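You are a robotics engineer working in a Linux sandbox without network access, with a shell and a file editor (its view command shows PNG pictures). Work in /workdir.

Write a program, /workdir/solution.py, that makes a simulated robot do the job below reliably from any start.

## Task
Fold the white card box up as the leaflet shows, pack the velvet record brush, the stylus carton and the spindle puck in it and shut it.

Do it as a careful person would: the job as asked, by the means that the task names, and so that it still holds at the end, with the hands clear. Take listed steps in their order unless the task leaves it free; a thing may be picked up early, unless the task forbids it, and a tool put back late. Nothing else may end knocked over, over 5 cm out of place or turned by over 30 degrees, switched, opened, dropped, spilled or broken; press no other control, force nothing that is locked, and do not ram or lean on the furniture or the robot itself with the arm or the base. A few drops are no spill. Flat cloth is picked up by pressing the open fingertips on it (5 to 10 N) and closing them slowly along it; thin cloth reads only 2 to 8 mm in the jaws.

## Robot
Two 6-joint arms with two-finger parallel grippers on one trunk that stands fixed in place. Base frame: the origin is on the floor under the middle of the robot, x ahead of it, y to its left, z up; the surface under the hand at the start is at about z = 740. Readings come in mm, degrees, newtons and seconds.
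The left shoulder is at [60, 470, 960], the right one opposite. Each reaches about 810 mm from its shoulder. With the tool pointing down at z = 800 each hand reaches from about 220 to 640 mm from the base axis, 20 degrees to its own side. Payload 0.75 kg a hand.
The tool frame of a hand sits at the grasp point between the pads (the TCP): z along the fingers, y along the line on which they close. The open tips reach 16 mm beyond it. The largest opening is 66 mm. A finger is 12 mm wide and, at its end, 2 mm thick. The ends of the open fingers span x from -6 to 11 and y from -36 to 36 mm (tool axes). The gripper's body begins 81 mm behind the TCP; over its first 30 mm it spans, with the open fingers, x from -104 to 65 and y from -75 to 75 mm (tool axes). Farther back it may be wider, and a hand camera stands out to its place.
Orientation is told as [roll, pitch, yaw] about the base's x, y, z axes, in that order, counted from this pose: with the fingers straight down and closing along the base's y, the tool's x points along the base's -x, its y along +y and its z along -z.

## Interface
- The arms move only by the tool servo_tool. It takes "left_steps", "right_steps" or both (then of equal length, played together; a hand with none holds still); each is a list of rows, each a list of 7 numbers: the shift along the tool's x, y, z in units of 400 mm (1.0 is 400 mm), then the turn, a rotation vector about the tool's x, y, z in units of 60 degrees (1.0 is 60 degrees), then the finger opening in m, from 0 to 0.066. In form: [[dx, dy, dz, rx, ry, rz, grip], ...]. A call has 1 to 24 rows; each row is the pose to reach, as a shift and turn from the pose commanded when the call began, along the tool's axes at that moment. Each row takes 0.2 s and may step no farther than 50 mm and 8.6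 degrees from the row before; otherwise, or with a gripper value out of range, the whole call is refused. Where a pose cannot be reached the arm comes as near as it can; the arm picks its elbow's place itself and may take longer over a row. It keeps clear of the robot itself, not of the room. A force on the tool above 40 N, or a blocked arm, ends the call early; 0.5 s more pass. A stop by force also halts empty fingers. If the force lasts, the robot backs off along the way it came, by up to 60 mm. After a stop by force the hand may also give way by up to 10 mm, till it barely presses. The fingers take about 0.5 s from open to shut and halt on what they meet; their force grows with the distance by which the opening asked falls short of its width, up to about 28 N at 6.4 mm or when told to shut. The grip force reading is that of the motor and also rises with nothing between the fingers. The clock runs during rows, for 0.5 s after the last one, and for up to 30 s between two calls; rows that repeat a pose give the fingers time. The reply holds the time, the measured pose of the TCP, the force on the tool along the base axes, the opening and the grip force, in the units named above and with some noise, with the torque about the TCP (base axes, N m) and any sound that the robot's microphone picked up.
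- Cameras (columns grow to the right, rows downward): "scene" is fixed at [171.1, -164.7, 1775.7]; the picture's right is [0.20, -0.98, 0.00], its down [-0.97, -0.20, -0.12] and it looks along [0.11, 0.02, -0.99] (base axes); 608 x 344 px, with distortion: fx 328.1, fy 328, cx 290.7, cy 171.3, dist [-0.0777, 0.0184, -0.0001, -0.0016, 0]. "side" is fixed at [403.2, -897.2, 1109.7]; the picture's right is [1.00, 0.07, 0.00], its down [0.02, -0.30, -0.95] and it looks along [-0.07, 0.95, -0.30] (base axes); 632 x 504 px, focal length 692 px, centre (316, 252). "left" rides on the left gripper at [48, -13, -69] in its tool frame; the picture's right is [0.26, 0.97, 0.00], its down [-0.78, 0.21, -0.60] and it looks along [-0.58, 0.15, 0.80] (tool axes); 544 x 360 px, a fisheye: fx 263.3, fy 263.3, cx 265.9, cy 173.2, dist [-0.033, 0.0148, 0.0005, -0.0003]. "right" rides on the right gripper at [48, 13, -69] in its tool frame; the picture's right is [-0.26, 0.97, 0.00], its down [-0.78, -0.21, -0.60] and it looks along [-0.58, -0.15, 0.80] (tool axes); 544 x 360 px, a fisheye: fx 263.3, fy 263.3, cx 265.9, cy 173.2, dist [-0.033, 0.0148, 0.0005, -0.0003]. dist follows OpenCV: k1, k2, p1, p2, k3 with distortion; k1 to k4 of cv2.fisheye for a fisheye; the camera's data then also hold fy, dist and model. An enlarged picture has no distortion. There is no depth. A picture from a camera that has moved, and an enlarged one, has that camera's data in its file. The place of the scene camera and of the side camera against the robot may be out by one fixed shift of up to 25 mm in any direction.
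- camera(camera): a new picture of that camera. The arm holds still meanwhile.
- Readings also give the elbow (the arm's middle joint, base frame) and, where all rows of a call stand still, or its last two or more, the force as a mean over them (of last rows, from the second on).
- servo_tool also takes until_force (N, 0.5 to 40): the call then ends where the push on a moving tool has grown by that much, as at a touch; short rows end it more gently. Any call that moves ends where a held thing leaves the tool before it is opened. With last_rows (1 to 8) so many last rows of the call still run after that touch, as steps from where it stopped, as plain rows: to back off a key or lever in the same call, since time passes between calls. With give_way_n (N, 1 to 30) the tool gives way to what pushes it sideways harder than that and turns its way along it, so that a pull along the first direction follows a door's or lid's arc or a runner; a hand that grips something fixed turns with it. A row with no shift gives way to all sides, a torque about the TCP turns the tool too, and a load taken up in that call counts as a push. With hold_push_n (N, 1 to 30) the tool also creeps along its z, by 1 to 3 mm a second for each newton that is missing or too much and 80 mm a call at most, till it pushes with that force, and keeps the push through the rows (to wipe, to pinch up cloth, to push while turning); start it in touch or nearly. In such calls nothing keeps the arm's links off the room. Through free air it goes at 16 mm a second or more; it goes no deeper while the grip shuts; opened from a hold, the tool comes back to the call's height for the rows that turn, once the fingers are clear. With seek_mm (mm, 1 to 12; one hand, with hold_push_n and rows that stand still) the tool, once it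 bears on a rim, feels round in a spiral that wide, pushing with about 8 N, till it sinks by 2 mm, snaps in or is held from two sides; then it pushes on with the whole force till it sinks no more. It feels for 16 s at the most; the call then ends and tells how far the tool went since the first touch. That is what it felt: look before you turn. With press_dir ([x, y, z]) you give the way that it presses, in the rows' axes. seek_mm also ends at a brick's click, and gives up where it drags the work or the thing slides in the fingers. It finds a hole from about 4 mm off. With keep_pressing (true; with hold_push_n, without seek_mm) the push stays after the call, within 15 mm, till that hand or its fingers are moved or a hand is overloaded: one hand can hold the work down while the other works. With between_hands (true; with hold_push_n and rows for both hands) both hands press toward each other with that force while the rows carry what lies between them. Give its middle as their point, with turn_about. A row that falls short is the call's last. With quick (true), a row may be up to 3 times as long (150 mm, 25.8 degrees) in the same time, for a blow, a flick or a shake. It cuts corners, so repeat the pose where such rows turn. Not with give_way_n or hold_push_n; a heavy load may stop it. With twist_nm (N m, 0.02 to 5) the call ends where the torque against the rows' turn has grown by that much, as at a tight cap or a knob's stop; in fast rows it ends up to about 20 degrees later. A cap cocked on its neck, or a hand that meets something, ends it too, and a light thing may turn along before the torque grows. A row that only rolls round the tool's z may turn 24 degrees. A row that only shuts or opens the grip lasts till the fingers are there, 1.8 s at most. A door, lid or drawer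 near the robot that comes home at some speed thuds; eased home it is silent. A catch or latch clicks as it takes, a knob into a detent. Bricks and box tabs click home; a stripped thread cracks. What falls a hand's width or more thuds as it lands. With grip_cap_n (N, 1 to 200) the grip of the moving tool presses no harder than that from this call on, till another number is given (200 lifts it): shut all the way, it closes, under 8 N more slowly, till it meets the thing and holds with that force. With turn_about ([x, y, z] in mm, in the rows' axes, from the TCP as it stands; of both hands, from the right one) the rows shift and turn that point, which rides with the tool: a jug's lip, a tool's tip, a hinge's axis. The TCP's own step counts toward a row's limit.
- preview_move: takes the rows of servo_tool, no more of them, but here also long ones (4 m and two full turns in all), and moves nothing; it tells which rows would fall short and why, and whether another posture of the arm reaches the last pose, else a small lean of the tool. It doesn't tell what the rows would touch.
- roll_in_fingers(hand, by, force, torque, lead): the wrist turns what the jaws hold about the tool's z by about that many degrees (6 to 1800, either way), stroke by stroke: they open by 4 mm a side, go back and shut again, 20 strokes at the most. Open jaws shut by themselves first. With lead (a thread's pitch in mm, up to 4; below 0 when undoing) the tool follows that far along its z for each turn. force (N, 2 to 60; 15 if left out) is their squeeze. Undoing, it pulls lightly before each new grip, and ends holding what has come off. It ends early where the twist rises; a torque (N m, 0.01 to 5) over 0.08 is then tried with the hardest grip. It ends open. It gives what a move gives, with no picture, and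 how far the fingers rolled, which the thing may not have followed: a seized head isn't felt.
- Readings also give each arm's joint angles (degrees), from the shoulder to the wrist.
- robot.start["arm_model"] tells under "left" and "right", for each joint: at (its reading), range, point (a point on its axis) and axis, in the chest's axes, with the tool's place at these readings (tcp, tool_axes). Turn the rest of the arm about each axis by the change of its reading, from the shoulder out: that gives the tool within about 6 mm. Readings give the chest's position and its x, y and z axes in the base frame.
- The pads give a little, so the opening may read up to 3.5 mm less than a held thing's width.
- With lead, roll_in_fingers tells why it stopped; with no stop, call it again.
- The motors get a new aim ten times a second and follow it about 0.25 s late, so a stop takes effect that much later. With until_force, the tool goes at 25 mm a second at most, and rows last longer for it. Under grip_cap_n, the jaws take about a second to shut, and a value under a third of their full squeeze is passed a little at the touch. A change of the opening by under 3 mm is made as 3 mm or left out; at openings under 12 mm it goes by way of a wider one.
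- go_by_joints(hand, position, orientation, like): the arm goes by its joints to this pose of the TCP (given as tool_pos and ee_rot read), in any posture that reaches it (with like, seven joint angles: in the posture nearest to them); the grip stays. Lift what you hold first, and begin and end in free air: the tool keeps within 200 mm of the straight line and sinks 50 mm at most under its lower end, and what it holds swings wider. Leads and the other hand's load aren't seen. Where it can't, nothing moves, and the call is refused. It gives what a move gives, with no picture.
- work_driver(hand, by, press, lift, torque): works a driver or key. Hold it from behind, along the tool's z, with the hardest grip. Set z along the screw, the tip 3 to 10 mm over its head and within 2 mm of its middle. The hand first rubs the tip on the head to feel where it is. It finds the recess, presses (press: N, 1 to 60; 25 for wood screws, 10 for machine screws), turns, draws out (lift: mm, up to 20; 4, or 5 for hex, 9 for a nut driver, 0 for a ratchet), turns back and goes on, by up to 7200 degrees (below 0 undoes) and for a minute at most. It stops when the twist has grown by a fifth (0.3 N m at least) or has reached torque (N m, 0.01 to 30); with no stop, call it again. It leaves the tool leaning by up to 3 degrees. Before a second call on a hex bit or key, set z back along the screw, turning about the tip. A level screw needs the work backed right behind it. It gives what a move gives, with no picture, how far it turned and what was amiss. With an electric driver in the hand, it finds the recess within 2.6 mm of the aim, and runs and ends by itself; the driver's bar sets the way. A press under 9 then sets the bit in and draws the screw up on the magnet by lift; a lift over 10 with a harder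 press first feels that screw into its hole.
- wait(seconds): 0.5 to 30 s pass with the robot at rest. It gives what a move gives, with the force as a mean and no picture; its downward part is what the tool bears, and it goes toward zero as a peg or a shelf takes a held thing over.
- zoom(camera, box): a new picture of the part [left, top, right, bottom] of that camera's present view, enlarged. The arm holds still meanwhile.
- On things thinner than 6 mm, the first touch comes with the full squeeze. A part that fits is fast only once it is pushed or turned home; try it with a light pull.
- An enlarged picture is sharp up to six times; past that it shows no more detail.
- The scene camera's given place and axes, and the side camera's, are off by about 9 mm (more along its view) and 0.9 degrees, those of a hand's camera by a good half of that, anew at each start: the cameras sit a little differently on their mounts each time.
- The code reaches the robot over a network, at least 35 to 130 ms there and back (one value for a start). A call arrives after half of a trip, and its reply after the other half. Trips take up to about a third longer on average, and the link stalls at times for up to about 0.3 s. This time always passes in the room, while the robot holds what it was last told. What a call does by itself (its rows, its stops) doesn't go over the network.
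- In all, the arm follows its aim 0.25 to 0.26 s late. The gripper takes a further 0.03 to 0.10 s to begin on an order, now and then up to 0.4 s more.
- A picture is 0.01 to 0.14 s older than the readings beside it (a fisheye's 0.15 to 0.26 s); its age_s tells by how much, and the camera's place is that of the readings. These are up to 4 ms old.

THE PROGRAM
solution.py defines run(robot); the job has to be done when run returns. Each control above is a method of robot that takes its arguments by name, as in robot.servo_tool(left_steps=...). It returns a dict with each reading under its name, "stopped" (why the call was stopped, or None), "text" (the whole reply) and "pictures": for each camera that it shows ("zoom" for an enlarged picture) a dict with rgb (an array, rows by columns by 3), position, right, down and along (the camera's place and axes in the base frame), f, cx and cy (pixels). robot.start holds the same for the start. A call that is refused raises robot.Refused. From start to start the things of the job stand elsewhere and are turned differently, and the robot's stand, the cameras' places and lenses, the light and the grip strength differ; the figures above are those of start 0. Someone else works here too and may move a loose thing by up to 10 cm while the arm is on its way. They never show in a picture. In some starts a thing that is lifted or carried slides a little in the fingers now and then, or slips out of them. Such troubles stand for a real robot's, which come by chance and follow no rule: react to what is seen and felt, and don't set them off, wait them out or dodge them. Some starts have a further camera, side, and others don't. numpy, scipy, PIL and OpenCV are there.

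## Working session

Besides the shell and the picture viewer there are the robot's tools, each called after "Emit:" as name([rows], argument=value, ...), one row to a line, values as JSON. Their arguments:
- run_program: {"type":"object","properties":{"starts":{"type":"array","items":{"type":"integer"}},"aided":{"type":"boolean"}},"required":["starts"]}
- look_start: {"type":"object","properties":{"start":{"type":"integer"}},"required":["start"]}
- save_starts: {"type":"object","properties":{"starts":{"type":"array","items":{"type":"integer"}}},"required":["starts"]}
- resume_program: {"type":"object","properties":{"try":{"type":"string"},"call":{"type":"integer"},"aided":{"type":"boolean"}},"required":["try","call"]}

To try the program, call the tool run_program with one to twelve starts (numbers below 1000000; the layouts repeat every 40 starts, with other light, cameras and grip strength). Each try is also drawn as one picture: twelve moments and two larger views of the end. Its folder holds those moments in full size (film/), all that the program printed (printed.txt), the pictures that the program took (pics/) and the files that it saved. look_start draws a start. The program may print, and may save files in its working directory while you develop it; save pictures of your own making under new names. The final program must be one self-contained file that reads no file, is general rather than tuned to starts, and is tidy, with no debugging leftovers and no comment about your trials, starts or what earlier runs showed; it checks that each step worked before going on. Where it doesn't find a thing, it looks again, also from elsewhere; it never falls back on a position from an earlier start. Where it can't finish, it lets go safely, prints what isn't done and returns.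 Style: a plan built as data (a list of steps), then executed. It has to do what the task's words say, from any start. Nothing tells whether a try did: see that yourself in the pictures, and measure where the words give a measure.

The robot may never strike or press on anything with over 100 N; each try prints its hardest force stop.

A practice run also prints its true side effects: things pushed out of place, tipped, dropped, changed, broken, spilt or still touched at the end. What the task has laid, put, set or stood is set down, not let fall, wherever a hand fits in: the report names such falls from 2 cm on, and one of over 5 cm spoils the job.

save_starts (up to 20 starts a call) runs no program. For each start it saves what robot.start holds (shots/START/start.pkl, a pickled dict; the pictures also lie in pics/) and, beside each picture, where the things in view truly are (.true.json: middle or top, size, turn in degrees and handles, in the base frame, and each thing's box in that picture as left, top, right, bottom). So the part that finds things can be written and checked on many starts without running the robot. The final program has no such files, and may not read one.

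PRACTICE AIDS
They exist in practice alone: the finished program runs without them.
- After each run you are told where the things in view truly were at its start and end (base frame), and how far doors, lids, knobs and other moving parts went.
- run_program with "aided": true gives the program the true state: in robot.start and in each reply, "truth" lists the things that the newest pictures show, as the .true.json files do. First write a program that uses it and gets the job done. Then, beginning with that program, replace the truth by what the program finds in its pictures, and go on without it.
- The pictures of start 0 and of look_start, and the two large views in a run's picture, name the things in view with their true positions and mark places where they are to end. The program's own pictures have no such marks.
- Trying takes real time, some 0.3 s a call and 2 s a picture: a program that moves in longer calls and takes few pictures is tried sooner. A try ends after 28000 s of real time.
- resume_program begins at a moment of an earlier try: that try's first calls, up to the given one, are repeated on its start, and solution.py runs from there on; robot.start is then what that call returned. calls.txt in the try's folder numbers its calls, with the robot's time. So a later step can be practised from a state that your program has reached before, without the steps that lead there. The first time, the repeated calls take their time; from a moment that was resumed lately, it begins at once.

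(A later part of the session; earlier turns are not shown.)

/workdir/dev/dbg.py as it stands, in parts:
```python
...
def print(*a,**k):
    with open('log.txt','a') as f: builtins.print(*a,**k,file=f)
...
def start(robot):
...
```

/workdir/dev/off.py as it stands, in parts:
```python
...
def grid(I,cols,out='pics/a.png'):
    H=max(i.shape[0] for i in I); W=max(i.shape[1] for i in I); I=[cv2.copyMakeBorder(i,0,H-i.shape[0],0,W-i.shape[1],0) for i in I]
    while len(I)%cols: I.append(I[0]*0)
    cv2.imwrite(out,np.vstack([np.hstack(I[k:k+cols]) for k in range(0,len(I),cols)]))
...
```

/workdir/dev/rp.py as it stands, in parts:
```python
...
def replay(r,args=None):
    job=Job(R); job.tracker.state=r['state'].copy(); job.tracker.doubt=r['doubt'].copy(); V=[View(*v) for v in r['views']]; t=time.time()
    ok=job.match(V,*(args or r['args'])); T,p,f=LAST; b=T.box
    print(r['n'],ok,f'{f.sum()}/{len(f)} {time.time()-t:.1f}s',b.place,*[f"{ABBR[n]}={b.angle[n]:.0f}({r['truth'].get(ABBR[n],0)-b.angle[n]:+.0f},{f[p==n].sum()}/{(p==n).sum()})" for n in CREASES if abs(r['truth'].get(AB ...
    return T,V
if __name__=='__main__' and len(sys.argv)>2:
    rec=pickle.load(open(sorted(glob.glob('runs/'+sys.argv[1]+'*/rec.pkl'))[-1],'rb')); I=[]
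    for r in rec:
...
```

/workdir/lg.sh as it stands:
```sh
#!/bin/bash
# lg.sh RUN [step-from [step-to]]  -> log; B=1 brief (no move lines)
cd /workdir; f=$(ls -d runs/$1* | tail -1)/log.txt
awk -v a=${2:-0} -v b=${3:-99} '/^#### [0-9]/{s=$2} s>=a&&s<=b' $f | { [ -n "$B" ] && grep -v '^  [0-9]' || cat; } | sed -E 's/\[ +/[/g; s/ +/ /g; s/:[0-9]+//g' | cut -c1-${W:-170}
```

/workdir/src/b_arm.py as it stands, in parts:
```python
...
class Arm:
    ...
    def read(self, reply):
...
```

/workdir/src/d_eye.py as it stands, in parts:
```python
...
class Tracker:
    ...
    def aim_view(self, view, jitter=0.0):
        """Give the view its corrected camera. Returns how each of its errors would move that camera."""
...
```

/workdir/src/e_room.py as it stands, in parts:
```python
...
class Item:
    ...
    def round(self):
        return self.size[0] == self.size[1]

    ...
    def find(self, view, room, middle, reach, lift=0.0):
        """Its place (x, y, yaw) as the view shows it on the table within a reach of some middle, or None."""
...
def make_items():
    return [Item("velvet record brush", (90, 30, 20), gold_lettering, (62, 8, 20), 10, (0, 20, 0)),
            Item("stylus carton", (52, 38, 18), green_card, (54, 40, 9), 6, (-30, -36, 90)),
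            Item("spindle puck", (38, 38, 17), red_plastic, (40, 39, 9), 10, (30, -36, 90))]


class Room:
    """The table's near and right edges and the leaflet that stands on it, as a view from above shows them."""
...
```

```bash
cd /workdir && W=230 ./lg.sh 086_start52 7 7 | tail -12;  W=230 ./lg.sh 086_start52 11 11 | head -24
```

```text
 288 travel<hover l [0.8 41.2 119.4] e [-0.1 0.7 -0.6] F [-1 0 -5] o66.0/0.1 
* 290 look<approach l+r ok 356/379 at [407.8 -3.3 0.6] d[1.8 2.7 0.6]
 291 travel<press l [0.4 45.5 9.4] e [0.4 0.5 0.4] F [2 -2 3] o0.0/25.5 
 292 press<hold_down l [-0.4 46.9 3.5] e [-0.4 1.9 0.5] F [-3 4 13] o0.0/25.2 
 294 travel<hover r [-55.6 -121.3 94. ] e [-0.1 -0.4 -1. ] F [1 0 4] o66.0/0.1 
* 295 look<approach r ok 105/117 at [409.2 -3.8 0.4] d[4.2 2.2 0.4]
 296 travel<sweep r [-134.6 -97.1 11. ] e [-1.3 0.1 -0. ] F [3 1 4] o66.0/0.0 
 297 sweep<do r [-48.7 -77.6 10.2] e [0.3 -1.3 -0.8] F [-7 -9 3] o66.0/0.1 LS=91.7 LFE=93.3
 298 sweep<do r [-74. -113.3 10.8] e [0.2 0.7 -0.2] F [9 6 -5] o66.0/0.0 LFE=45.5
 299 travel<hover r [-41.8 -118. 95.4] e [-0.6 0.7 0.4] F [-1 0 -7] o66.0/0.1 
* 300 look<do r ok 84/110 at [409.1 -3.3 0.3] d[4.1 2.7 0.3] LS=96(-5~1.7) LFE=84(-39~1.2)
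 301 let_go<do l [-0.9 44.8 28.7] e [1.1 -2.1 0.2] F [2 -2 -6] o0.0/25.6 
#### 11 roll the front wall over the ears call 372 t=844.4
 373 travel<watch r [-3.2 -269.3 149.4] e [-1.2 0.7 -0.6] F [9 5 -2] o66.0/0.0 
 375 travel<hover l [-0.2 40.5 120.6] e [-0.2 0.5 0.6] F [-7 8 2] o66.0/0.0 
* 377 look<approach l+r ok 331/372 at [407.8 -2.6 0.4] d[1.8 2.4 0.4] LFE=84(-38~5.3) WT=6(-6~2.8) IW=7(+6~3.1)
 378 travel<press l [-0.7 39.9 9.1] e [-0.7 -0.1 0.1] F [-7 7 5] o0.0/25.7 
 379 press<hold_down l [-0.5 39.6 3.6] e [-0.5 -0.4 0.6] F [3 -4 23] o0.0/25.6 
* 380 look<do r ok 178/228 at [408.7 -2.7 0.4] d[2.7 2.3 0.4] LFE=84(-38~5.5) WT=5(-5~3.0) IW=6(+6~3.3)
 381 travel<lift r [-0.2 -207.2 2.1] e [-0.2 -0.7 -0.9] F [-5 -2 5] o0.0/24.8 
 383 lift<do r [1. -139.1 5.8] e [1. -3.7 -0.6] F [-7 -7 5] o0.0/24.4 LS=76.2 FW=16.8 WT=11.1 IW=35.4
 384 lift<do r [0.9 -84. 45.7] e [0.9 -3.4 -0.9] F [-9 -10 3] o0.0/24.7 LS=67.0 FW=87.9 RFE=89.4 WT=1.4 IW=17.7 LFE=88.7
 385 lift<do r [-0.6 -167.9 34. ] e [-0.6 -0.1 -0. ] F [8 3 -7] o0.0/25.0 LS=75.6 FW=41.2 RFE=88.3 LFE=70.9
 387 travel<hover r [-75.3 -90.1 170.9] e [-0.3 -0.1 0.9] F [1 0 -6] o66.0/0.1 
* 388 look<lift r FAIL 119/281 at [408.7 -2.7 0.4] d[2.7 1.3 0.4] LS=91(-16~0.7) LFE=84(-13~5.5) FW=0(+41~0.1) WT=5(-4~3.0) IW=6(+11~3.3)
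While trying to roll the front wall over the ears: the box is not seen where it should be
 389 withdraw<recover l [-0.6 58.2 100.1] e [1.2 1.6 0.1] F [-1 0 -6] o0.0/25.6 
 390 travel<watch l [2.1 310.3 245.4] e [-0. 0.3 0.4] F [6 -3 -2] o66.0/0.0 
 391 travel<watch r [-1.3 -270.9 150.1] e [0.5 -0.9 0.1] F [10 7 -1] o66.0/0.2 
* 393 look<look_again l+r ok 402/538 at [407.7 -2.4 0.6] d[1.7 2.6 0.6] LS=91(-16~1.6) LFE=81(-11~4.2) FW=49(-9~2.2) WT=0(+1~3.5) IW=0(+17~3.6)
 394 travel<watch r [-2.6 -272.1 153.2] e [0.4 -2.1 3.2] F [5 2 -1] o66.0/0.0 
 396 travel<hover l [0.4 38.8 120.7] e [0.4 -1.2 0.7] F [-8 7 1] o66.0/0.0 
* 398 look<approach l+r ok 281/355 at [407.4 -2. 0.6] d[1.4 3. 0.6] LS=91(-16~2.2) LFE=80(-10~3.7) FW=49(-8~2.2) IW=1(+17~3.6)
 399 travel<press l [-0.6 40.1 9.6] e [-0.6 0.1 0.6] F [-6 6 5] o0.0/26.3 
 400 press<hold_down l [-0.7 40. 3.3] e [-0.7 0. 0.3] F [1 -1 25] o0.0/25.8 
* 401 look<do r FAIL 126/214 at [407.4 -2. 0.6] d[1.4 3. 0.6] LS=91(-16~2.2) LFE=80(-10~3.7) FW=49(-8~2.2) IW=1(+17~3.6)
```

```bash
cd /workdir && python3 dev/rp.py 086_start52 300,377 && python3 - <<'E'
import cv2
a=cv2.imread('/workdir/pics/a.png'); print(a.shape)
cv2.imwrite('/workdir/pics/a.png',cv2.resize(a[:,:544*2],None,fx=1.5,fy=1.5))
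E
```

```text
300 True 84/110 0.5s [409.11  -3.31   0.31] LS=96(-5,0/11) LFE=84(-39,5/16)
377 True 331/372 0.9s [407.81  -2.61   0.42] LFE=84(-38,0/20) WT=6(-6,1/1) IW=7(+6,43/44)
(360, 1632, 3)
```

View /workdir/pics/a.png

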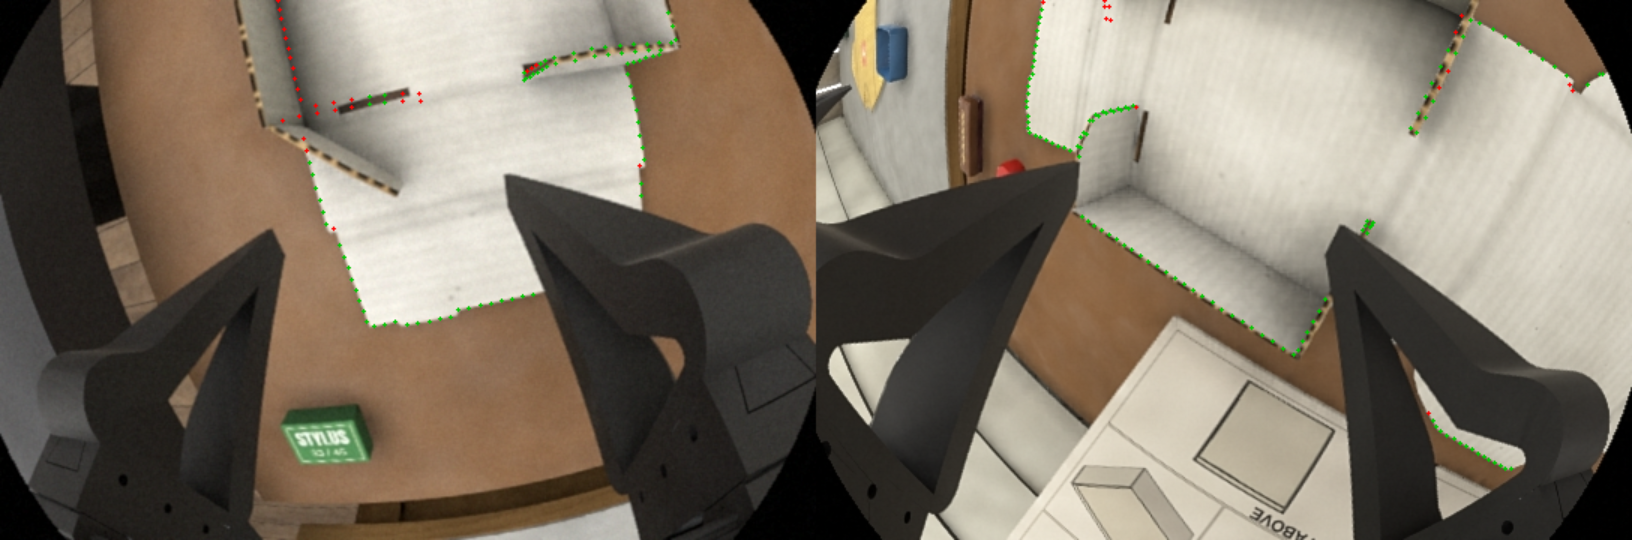

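```bash
cd /workdir && cat > dev/t19.py <<'E'
# item finding on a run's take_stock picture: python3 dev/t19.py RUN n
import sys; RUN=sys.argv[1]; N=int(sys.argv[2]); sys.argv=sys.argv[:1]
exec(open('dev/rp.py').read())
r=[r for r in pickle.load(open(sorted(glob.glob('runs/'+RUN+'*/rec.pkl'))[-1],'rb')) if r['n']==N][0]
T,V=replay(r); v=V[0]; T.aim_view(v); room=Room(v,T.box); print('near',room.near,'right',room.right)
im=np.clip(room.chart.rgb[:,:,::-1],0,255).astype(np.uint8).copy()
im[abs(room.gap)<3.1]=(0,0,255); im[int((room.near-150)/3)]=(0,255,0); im[:,int((room.right+600)/3)]=(0,255,0)
for it in make_items(): print(it.name,it.find(v,room,(440,-170),380),r['truth'].get(it.name.split()[-1]))
grid([cv2.resize(v.rgb[:,:,::-1].astype(np.uint8),None,fx=1.5,fy=1.5),cv2.resize(im[::-1,::-1],None,fx=2,fy=2)],2)
E
python3 dev/t19.py 086_start49 52
```

```text
52 True 220/225 0.2s [268.53  13.67  -0.33]
near 342.0 right -369.0
velvet record brush None (241, -269, 750, 113, 0)
stylus carton [ 419.5  -179.    -75.96] (418, -182, 749, -77, 0)
spindle puck None (356, -360, 748, -156, 0)
```

View /workdir/pics/a.png

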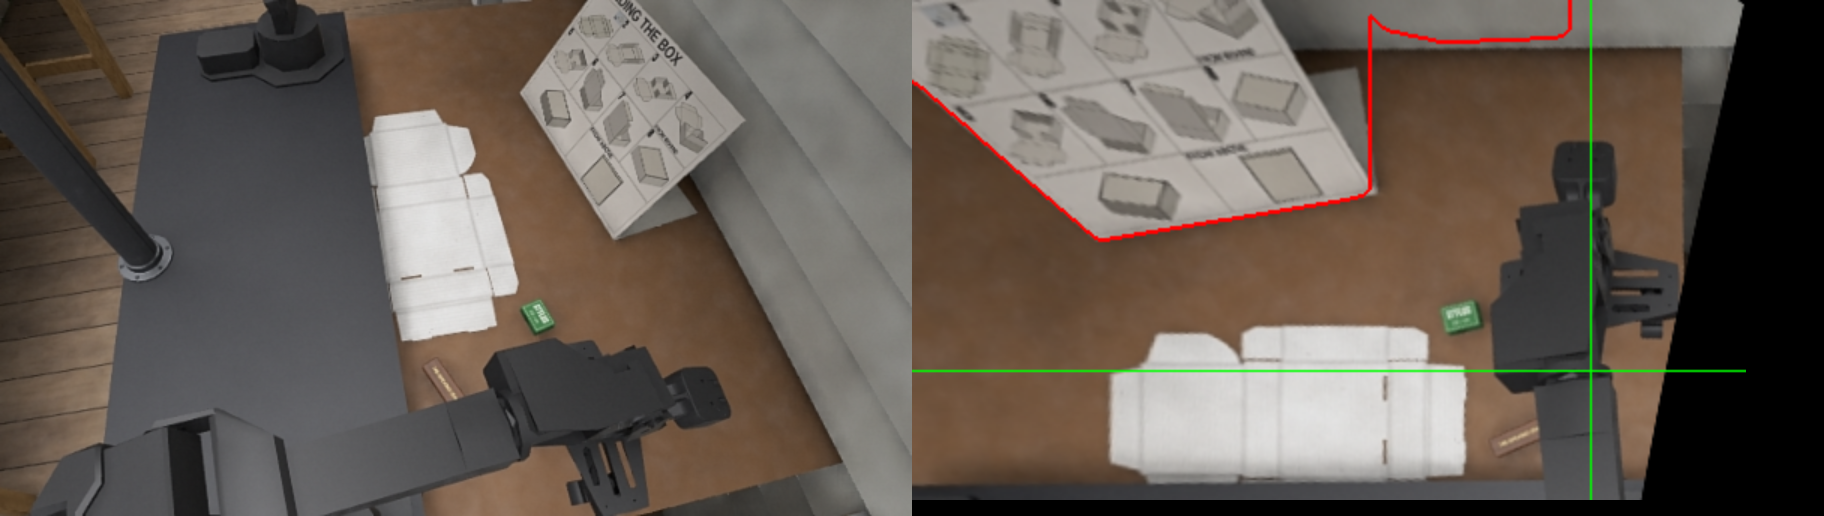

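Emit:
save_starts(starts=[40,41,42,43,44,45,46,47,48,49,50,51,52,53,54,55,56,57,58,59])

```text
shots/40: start.pkl, pics/000_scene.true.json, pics/000_right.true.json, pics/000_left.true.json, pics/000_side.true.json
shots/41: start.pkl, pics/000_scene.true.json, pics/000_right.true.json, pics/000_left.true.json, pics/000_side.true.json
shots/42: start.pkl, pics/000_scene.true.json, pics/000_right.true.json, pics/000_left.true.json, pics/000_side.true.json
shots/43: start.pkl, pics/000_scene.true.json, pics/000_right.true.json, pics/000_left.true.json, pics/000_side.true.json
shots/44: start.pkl, pics/000_scene.true.json, pics/000_right.true.json, pics/000_left.true.json, pics/000_side.true.json
shots/45: start.pkl, pics/000_scene.true.json, pics/000_right.true.json, pics/000_left.true.json, pics/000_side.true.json
shots/46: start.pkl, pics/000_scene.true.json, pics/000_right.true.json, pics/000_left.true.json, pics/000_side.true.json
shots/47: start.pkl, pics/000_scene.true.json, pics/000_right.true.json, pics/000_left.true.json, pics/000_side.true.json
shots/48: start.pkl, pics/000_scene.true.json, pics/000_right.true.json, pics/000_left.true.json, pics/000_side.true.json
shots/49: start.pkl, pics/000_scene.true.json, pics/000_right.true.json, pics/000_left.true.json, pics/000_side.true.json
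shots/50: start.pkl, pics/000_scene.true.json, pics/000_right.true.json, pics/000_left.true.json, pics/000_side.true.json
shots/51: start.pkl, pics/000_scene.true.json, pics/000_right.true.json, pics/000_left.true.json, pics/000_side.true.json
shots/52: start.pkl, pics/000_scene.true.json, pics/000_right.true.json, pics/000_left.true.json, pics/000_side.true.json
shots/53: start.pkl, pics/000_scene.true.json, pics/000_right.true.json, pics/000_left.true.json, pics/000_side.true.json
shots/54: start.pkl, pics/000_scene.true.json, pics/000_right.true.json, pics/000_left.true.json, pics/000_side.true.json
shots/55: start.pkl, pics/000_scene.true.json, pics/000_right.true.json, pics/000_left.true.json, pics/000_side.true.json
shots/56: start.pkl, pics/000_scene.true.json, pics/000_right.true.json, pics/000_left.true.json, pics/000_side.true.json
shots/57: start.pkl, pics/000_scene.true.json, pics/000_right.true.json, pics/000_left.true.json, pics/000_side.true.json
shots/58: start.pkl, pics/000_scene.true.json, pics/000_right.true.json, pics/000_left.true.json, pics/000_side.true.json
shots/59: start.pkl, pics/000_scene.true.json, pics/000_right.true.json, pics/000_left.true.json, pics/000_side.true.json
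```

Emit:
save_starts(starts=[80,81,82,83,84,85,86,87,88,89,90,91,92,93,94,95,96,97,98,99])

```text
shots/80: start.pkl, pics/000_scene.true.json, pics/000_right.true.json, pics/000_left.true.json, pics/000_side.true.json
shots/81: start.pkl, pics/000_scene.true.json, pics/000_right.true.json, pics/000_left.true.json, pics/000_side.true.json
shots/82: start.pkl, pics/000_scene.true.json, pics/000_right.true.json, pics/000_left.true.json, pics/000_side.true.json
shots/83: start.pkl, pics/000_scene.true.json, pics/000_right.true.json, pics/000_left.true.json, pics/000_side.true.json
shots/84: start.pkl, pics/000_scene.true.json, pics/000_right.true.json, pics/000_left.true.json, pics/000_side.true.json
shots/85: start.pkl, pics/000_scene.true.json, pics/000_right.true.json, pics/000_left.true.json, pics/000_side.true.json
shots/86: start.pkl, pics/000_scene.true.json, pics/000_right.true.json, pics/000_left.true.json, pics/000_side.true.json
shots/87: start.pkl, pics/000_scene.true.json, pics/000_right.true.json, pics/000_left.true.json, pics/000_side.true.json
shots/88: start.pkl, pics/000_scene.true.json, pics/000_right.true.json, pics/000_left.true.json, pics/000_side.true.json
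shots/89: start.pkl, pics/000_scene.true.json, pics/000_right.true.json, pics/000_left.true.json, pics/000_side.true.json
shots/90: start.pkl, pics/000_scene.true.json, pics/000_right.true.json, pics/000_left.true.json, pics/000_side.true.json
shots/91: start.pkl, pics/000_scene.true.json, pics/000_right.true.json, pics/000_left.true.json, pics/000_side.true.json
shots/92: start.pkl, pics/000_scene.true.json, pics/000_right.true.json, pics/000_left.true.json, pics/000_side.true.json
shots/93: start.pkl, pics/000_scene.true.json, pics/000_right.true.json, pics/000_left.true.json, pics/000_side.true.json
shots/94: start.pkl, pics/000_scene.true.json, pics/000_right.true.json, pics/000_left.true.json, pics/000_side.true.json
shots/95: start.pkl, pics/000_scene.true.json, pics/000_right.true.json, pics/000_left.true.json, pics/000_side.true.json
shots/96: start.pkl, pics/000_scene.true.json, pics/000_right.true.json, pics/000_left.true.json, pics/000_side.true.json
shots/97: start.pkl, pics/000_scene.true.json, pics/000_right.true.json, pics/000_left.true.json, pics/000_side.true.json
shots/98: start.pkl, pics/000_scene.true.json, pics/000_right.true.json, pics/000_left.true.json, pics/000_side.true.json
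shots/99: start.pkl, pics/000_scene.true.json, pics/000_right.true.json, pics/000_left.true.json, pics/000_side.true.json
```

```bash
cd /workdir && ls && wc -l src/*.py && ls shots | tr '\n' ' '
```

```text
__pycache__
bak
dev
lg.sh
mk.sh
old
pics
runs
shots
solution.py
src
start0
v.sh
    94 src/a_head.py
   384 src/b_arm.py
   155 src/c_box.py
   282 src/d_eye.py
   135 src/e_room.py
   297 src/f_job.py
   173 src/g_items.py
   179 src/h_station.py
   376 src/i_fold.py
   215 src/j_lid.py
    60 src/k_plan.py
  2350 total
0 1 10 11 12 13 14 15 16 17 18 19 2 3 4 40 41 42 43 44 45 46 47 48 49 5 50 51 52 53 54 55 56 57 58 59 6 7 8 80 81 82 83 84 85 86 87 88 89 9 90 91 92 93 94 95 96 97 98 99 
```

```bash
cd /workdir && cat > dev/t20.py <<'E'
import pickle,os,numpy as np
np.set_printoptions(precision=2,suppress=True)
for s in sorted(int(x) for x in os.listdir('shots') if x.isdigit()):
    d=pickle.load(open(f'shots/{s}/start.pkl','rb'))
    p=d['pictures']
    c=p['scene']
    print(s,np.round(c['position']),np.array(c['along']),round(c['f']),c['rgb'].shape[:2],'side' in p, np.round(p['side']['position']) if 'side' in p else '')
E
python3 dev/t20.py
```

```text
0 [ 171. -165. 1776.] [ 0.11  0.02 -0.99] 328 (344, 608) True [ 403. -897. 1110.]
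1 [ 286. -196. 1758.] [ 0.12  0.31 -0.94] 383 (344, 608) True [  165. -1052.  1249.]
2 [ 146.  171. 1838.] [ 0.23 -0.16 -0.96] 453 (344, 608) True [ -11.  937. 1096.]
3 [  73.  -52. 2046.] [ 0.24  0.09 -0.97] 453 (344, 608) True [  39. 1204. 1189.]
4 [ 116.   57. 1778.] [ 0.28 -0.16 -0.95] 453 (344, 608) True [ 682. -788. 1171.]
5 [ 508.   46. 1749.] [-0.08 -0.06 -0.99] 327 (344, 608) True [ 326. -723. 1198.]
6 [ 184.   86. 1734.] [ 0.09 -0.04 -1.  ] 347 (344, 608) True [ 282. -669. 1178.]
7 [  92.  -69. 1731.] [ 0.32  0.06 -0.94] 415 (344, 608) True [ 648.  787. 1222.]
8 [ 128.   14. 1761.] [ 0.2  -0.06 -0.98] 453 (344, 608) True [  17. 1086. 1366.]
9 [ 653.  468. 1500.] [-0.38 -0.52 -0.77] 316 (344, 608) True [ 148. -216. 1729.]
10 [ 132.  -16. 1746.] [ 0.22 -0.02 -0.98] 428 (344, 608) True [ 702. 1041. 1349.]
11 [ 102.  -42. 1715.] [ 0.33  0.2  -0.92] 353 (344, 608) True [ 188. 1255. 1327.]
12 [-113.  192. 2013.] [ 0.37 -0.03 -0.93] 453 (344, 608) True [ 187. -615. 1182.]
13 [  80.   96. 1776.] [ 0.21 -0.07 -0.97] 418 (344, 608) True [ 617.  821. 1248.]
14 [ 320.  360. 1761.] [ 0.11 -0.34 -0.94] 355 (344, 608) True [-216. -473. 1249.]
15 [ 309.   -9. 1733.] [ 0.15  0.04 -0.99] 344 (344, 608) True [ 228.  897. 1231.]
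16 [ 122.  -25. 1751.] [ 0.22  0.13 -0.97] 337 (344, 608) True [ 309. 1002. 1037.]
17 [ 110.  -34. 1812.] [ 0.18  0.01 -0.98] 388 (344, 608) True [ 144. -839. 1152.]
18 [ 158.  111. 1724.] [ 0.17 -0.06 -0.98] 436 (344, 608) True [ 459. 1218. 1262.]
19 [ 110.  -18. 1739.] [ 0.29 -0.04 -0.96] 366 (344, 608) True [ 146. -760. 1199.]
40 [ 112. -117. 1761.] [ 0.2   0.   -0.98] 357 (344, 608) True [ 436. -905. 1067.]
41 [ 459.   57. 1829.] [-0.06  0.05 -1.  ] 446 (344, 608) True [  28.  911. 1233.]
42 [  34.  349. 2147.] [ 0.25 -0.23 -0.94] 453 (344, 608) True [  82. -814. 1116.]
43 [ 124.   94. 1708.] [ 0.32 -0.04 -0.95] 401 (344, 608) True [  58.  862. 1056.]
44 [ 139.  128. 1776.] [ 0.24 -0.23 -0.94] 444 (344, 608) True [ 323.  883. 1044.]
45 [ 276.   -1. 1737.] [ 0.16  0.   -0.99] 407 (344, 608) True [  115. -1029.  1266.]
46 [ 165.  152. 1731.] [ 0.16 -0.09 -0.98] 433 (344, 608) True [  204. -1028.  1184.]
47 [  22.  -91. 1703.] [ 0.4   0.08 -0.91] 434 (344, 608) True [ 736. -694. 1130.]
48 [ 124.  -19. 1760.] [ 0.21 -0.03 -0.98] 453 (344, 608) True [ 161.  804. 1186.]
49 [ 191. -519. 1597.] [ 0.1   0.53 -0.84] 352 (344, 608) True [ 684. -767. 1037.]
50 [  61.  -87. 1724.] [ 0.29  0.03 -0.96] 393 (344, 608) True [ 172.  804. 1107.]
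51 [ 178.    5. 1748.] [ 0.24  0.15 -0.96] 340 (344, 608) True [ 369.  987. 1041.]
52 [  43. -225. 1955.] [ 0.28  0.03 -0.96] 453 (344, 608) True [ 115.  869. 1283.]
53 [ 126.  175. 1773.] [ 0.18 -0.15 -0.97] 434 (344, 608) True [  97. -734. 1185.]
54 [  27.  273. 2085.] [ 0.33 -0.21 -0.92] 453 (344, 608) True [ 306.  936. 1129.]
55 [ 142.  320. 2057.] [ 0.26 -0.19 -0.95] 453 (344, 608) True [  18. 1174. 1344.]
56 [  13.  -50. 1716.] [ 0.31  0.2  -0.93] 356 (344, 608) True [ 299. 1002. 1034.]
57 [ -34.  -84. 1765.] [ 0.32  0.04 -0.95] 378 (344, 608) True [ 197. -827. 1214.]
58 [ 754. 1250. 1891.] [-0.27 -0.71 -0.65] 453 (344, 608) True [ -30.  -90. 2021.]
59 [ 184.   36. 1758.] [ 0.21 -0.14 -0.97] 368 (344, 608) True [  234. -1125.  1271.]
80 [ 277. -360. 1732.] [ 0.04  0.29 -0.95] 366 (344, 608) True [  375. -1232.  1238.]
81 [  77.   49. 1762.] [ 0.36  0.01 -0.93] 453 (344, 608) True [ 163. -695. 1184.]
82 [ 168.   77. 1847.] [ 0.18 -0.06 -0.98] 435 (344, 608) True [ 136.  954. 1205.]
83 [  85. -270. 1997.] [ 0.25  0.26 -0.93] 438 (344, 608) True [ 234.  911. 1052.]
84 [ 194.  -47. 1798.] [ 0.17 -0.01 -0.99] 421 (344, 608) True [ 368.  872. 1101.]
85 [ 586.  -81. 1724.] [-0.2   0.12 -0.97] 417 (344, 608) True [ 109. -690. 1103.]
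86 [  62.   56. 1708.] [ 0.25 -0.02 -0.97] 364 (344, 608) True [ 300. -674. 1164.]
87 [ 127.  -94. 1738.] [ 0.25  0.11 -0.96] 358 (344, 608) True [  688. -1068.  1256.]
88 [  34.  -12. 1735.] [ 0.31 -0.04 -0.95] 453 (344, 608) True [  94.  765. 1247.]
89 [ 556.  643. 1871.] [-0.2  -0.53 -0.82] 426 (344, 608) True [ 145. -214. 1728.]
90 [ 142.  -10. 1759.] [ 0.21 -0.02 -0.98] 442 (344, 608) True [ 836. 1036. 1187.]
91 [  63.  155. 1717.] [ 0.37 -0.05 -0.93] 425 (344, 608) True [ 298.  982. 1040.]
92 [ 131.  220. 1720.] [ 0.23 -0.06 -0.97] 429 (344, 608) True [ 647.  899. 1066.]
93 [ 143. -175. 1755.] [ 0.19  0.18 -0.97] 344 (344, 608) True [ 761. 1186. 1152.]
94 [ 284.  153. 1801.] [ 0.15 -0.18 -0.97] 422 (344, 608) True [ 289.  933. 1132.]
95 [ 195.  370. 1690.] [ 0.26 -0.33 -0.91] 356 (344, 608) True [ 305. -624. 1229.]
96 [ 135.   52. 1766.] [ 0.18  0.08 -0.98] 335 (344, 608) True [ 153.  962. 1167.]
97 [ 126.  -26. 1815.] [ 0.17 -0.   -0.98] 404 (344, 608) True [ 378. -843. 1167.]
98 [ 108.   63. 1713.] [ 0.19  0.01 -0.98] 378 (344, 608) True [ 188.  898. 1141.]
99 [  70.  -77. 1717.] [ 0.32  0.05 -0.95] 390 (344, 608) True [ 363. -818. 1085.]
```

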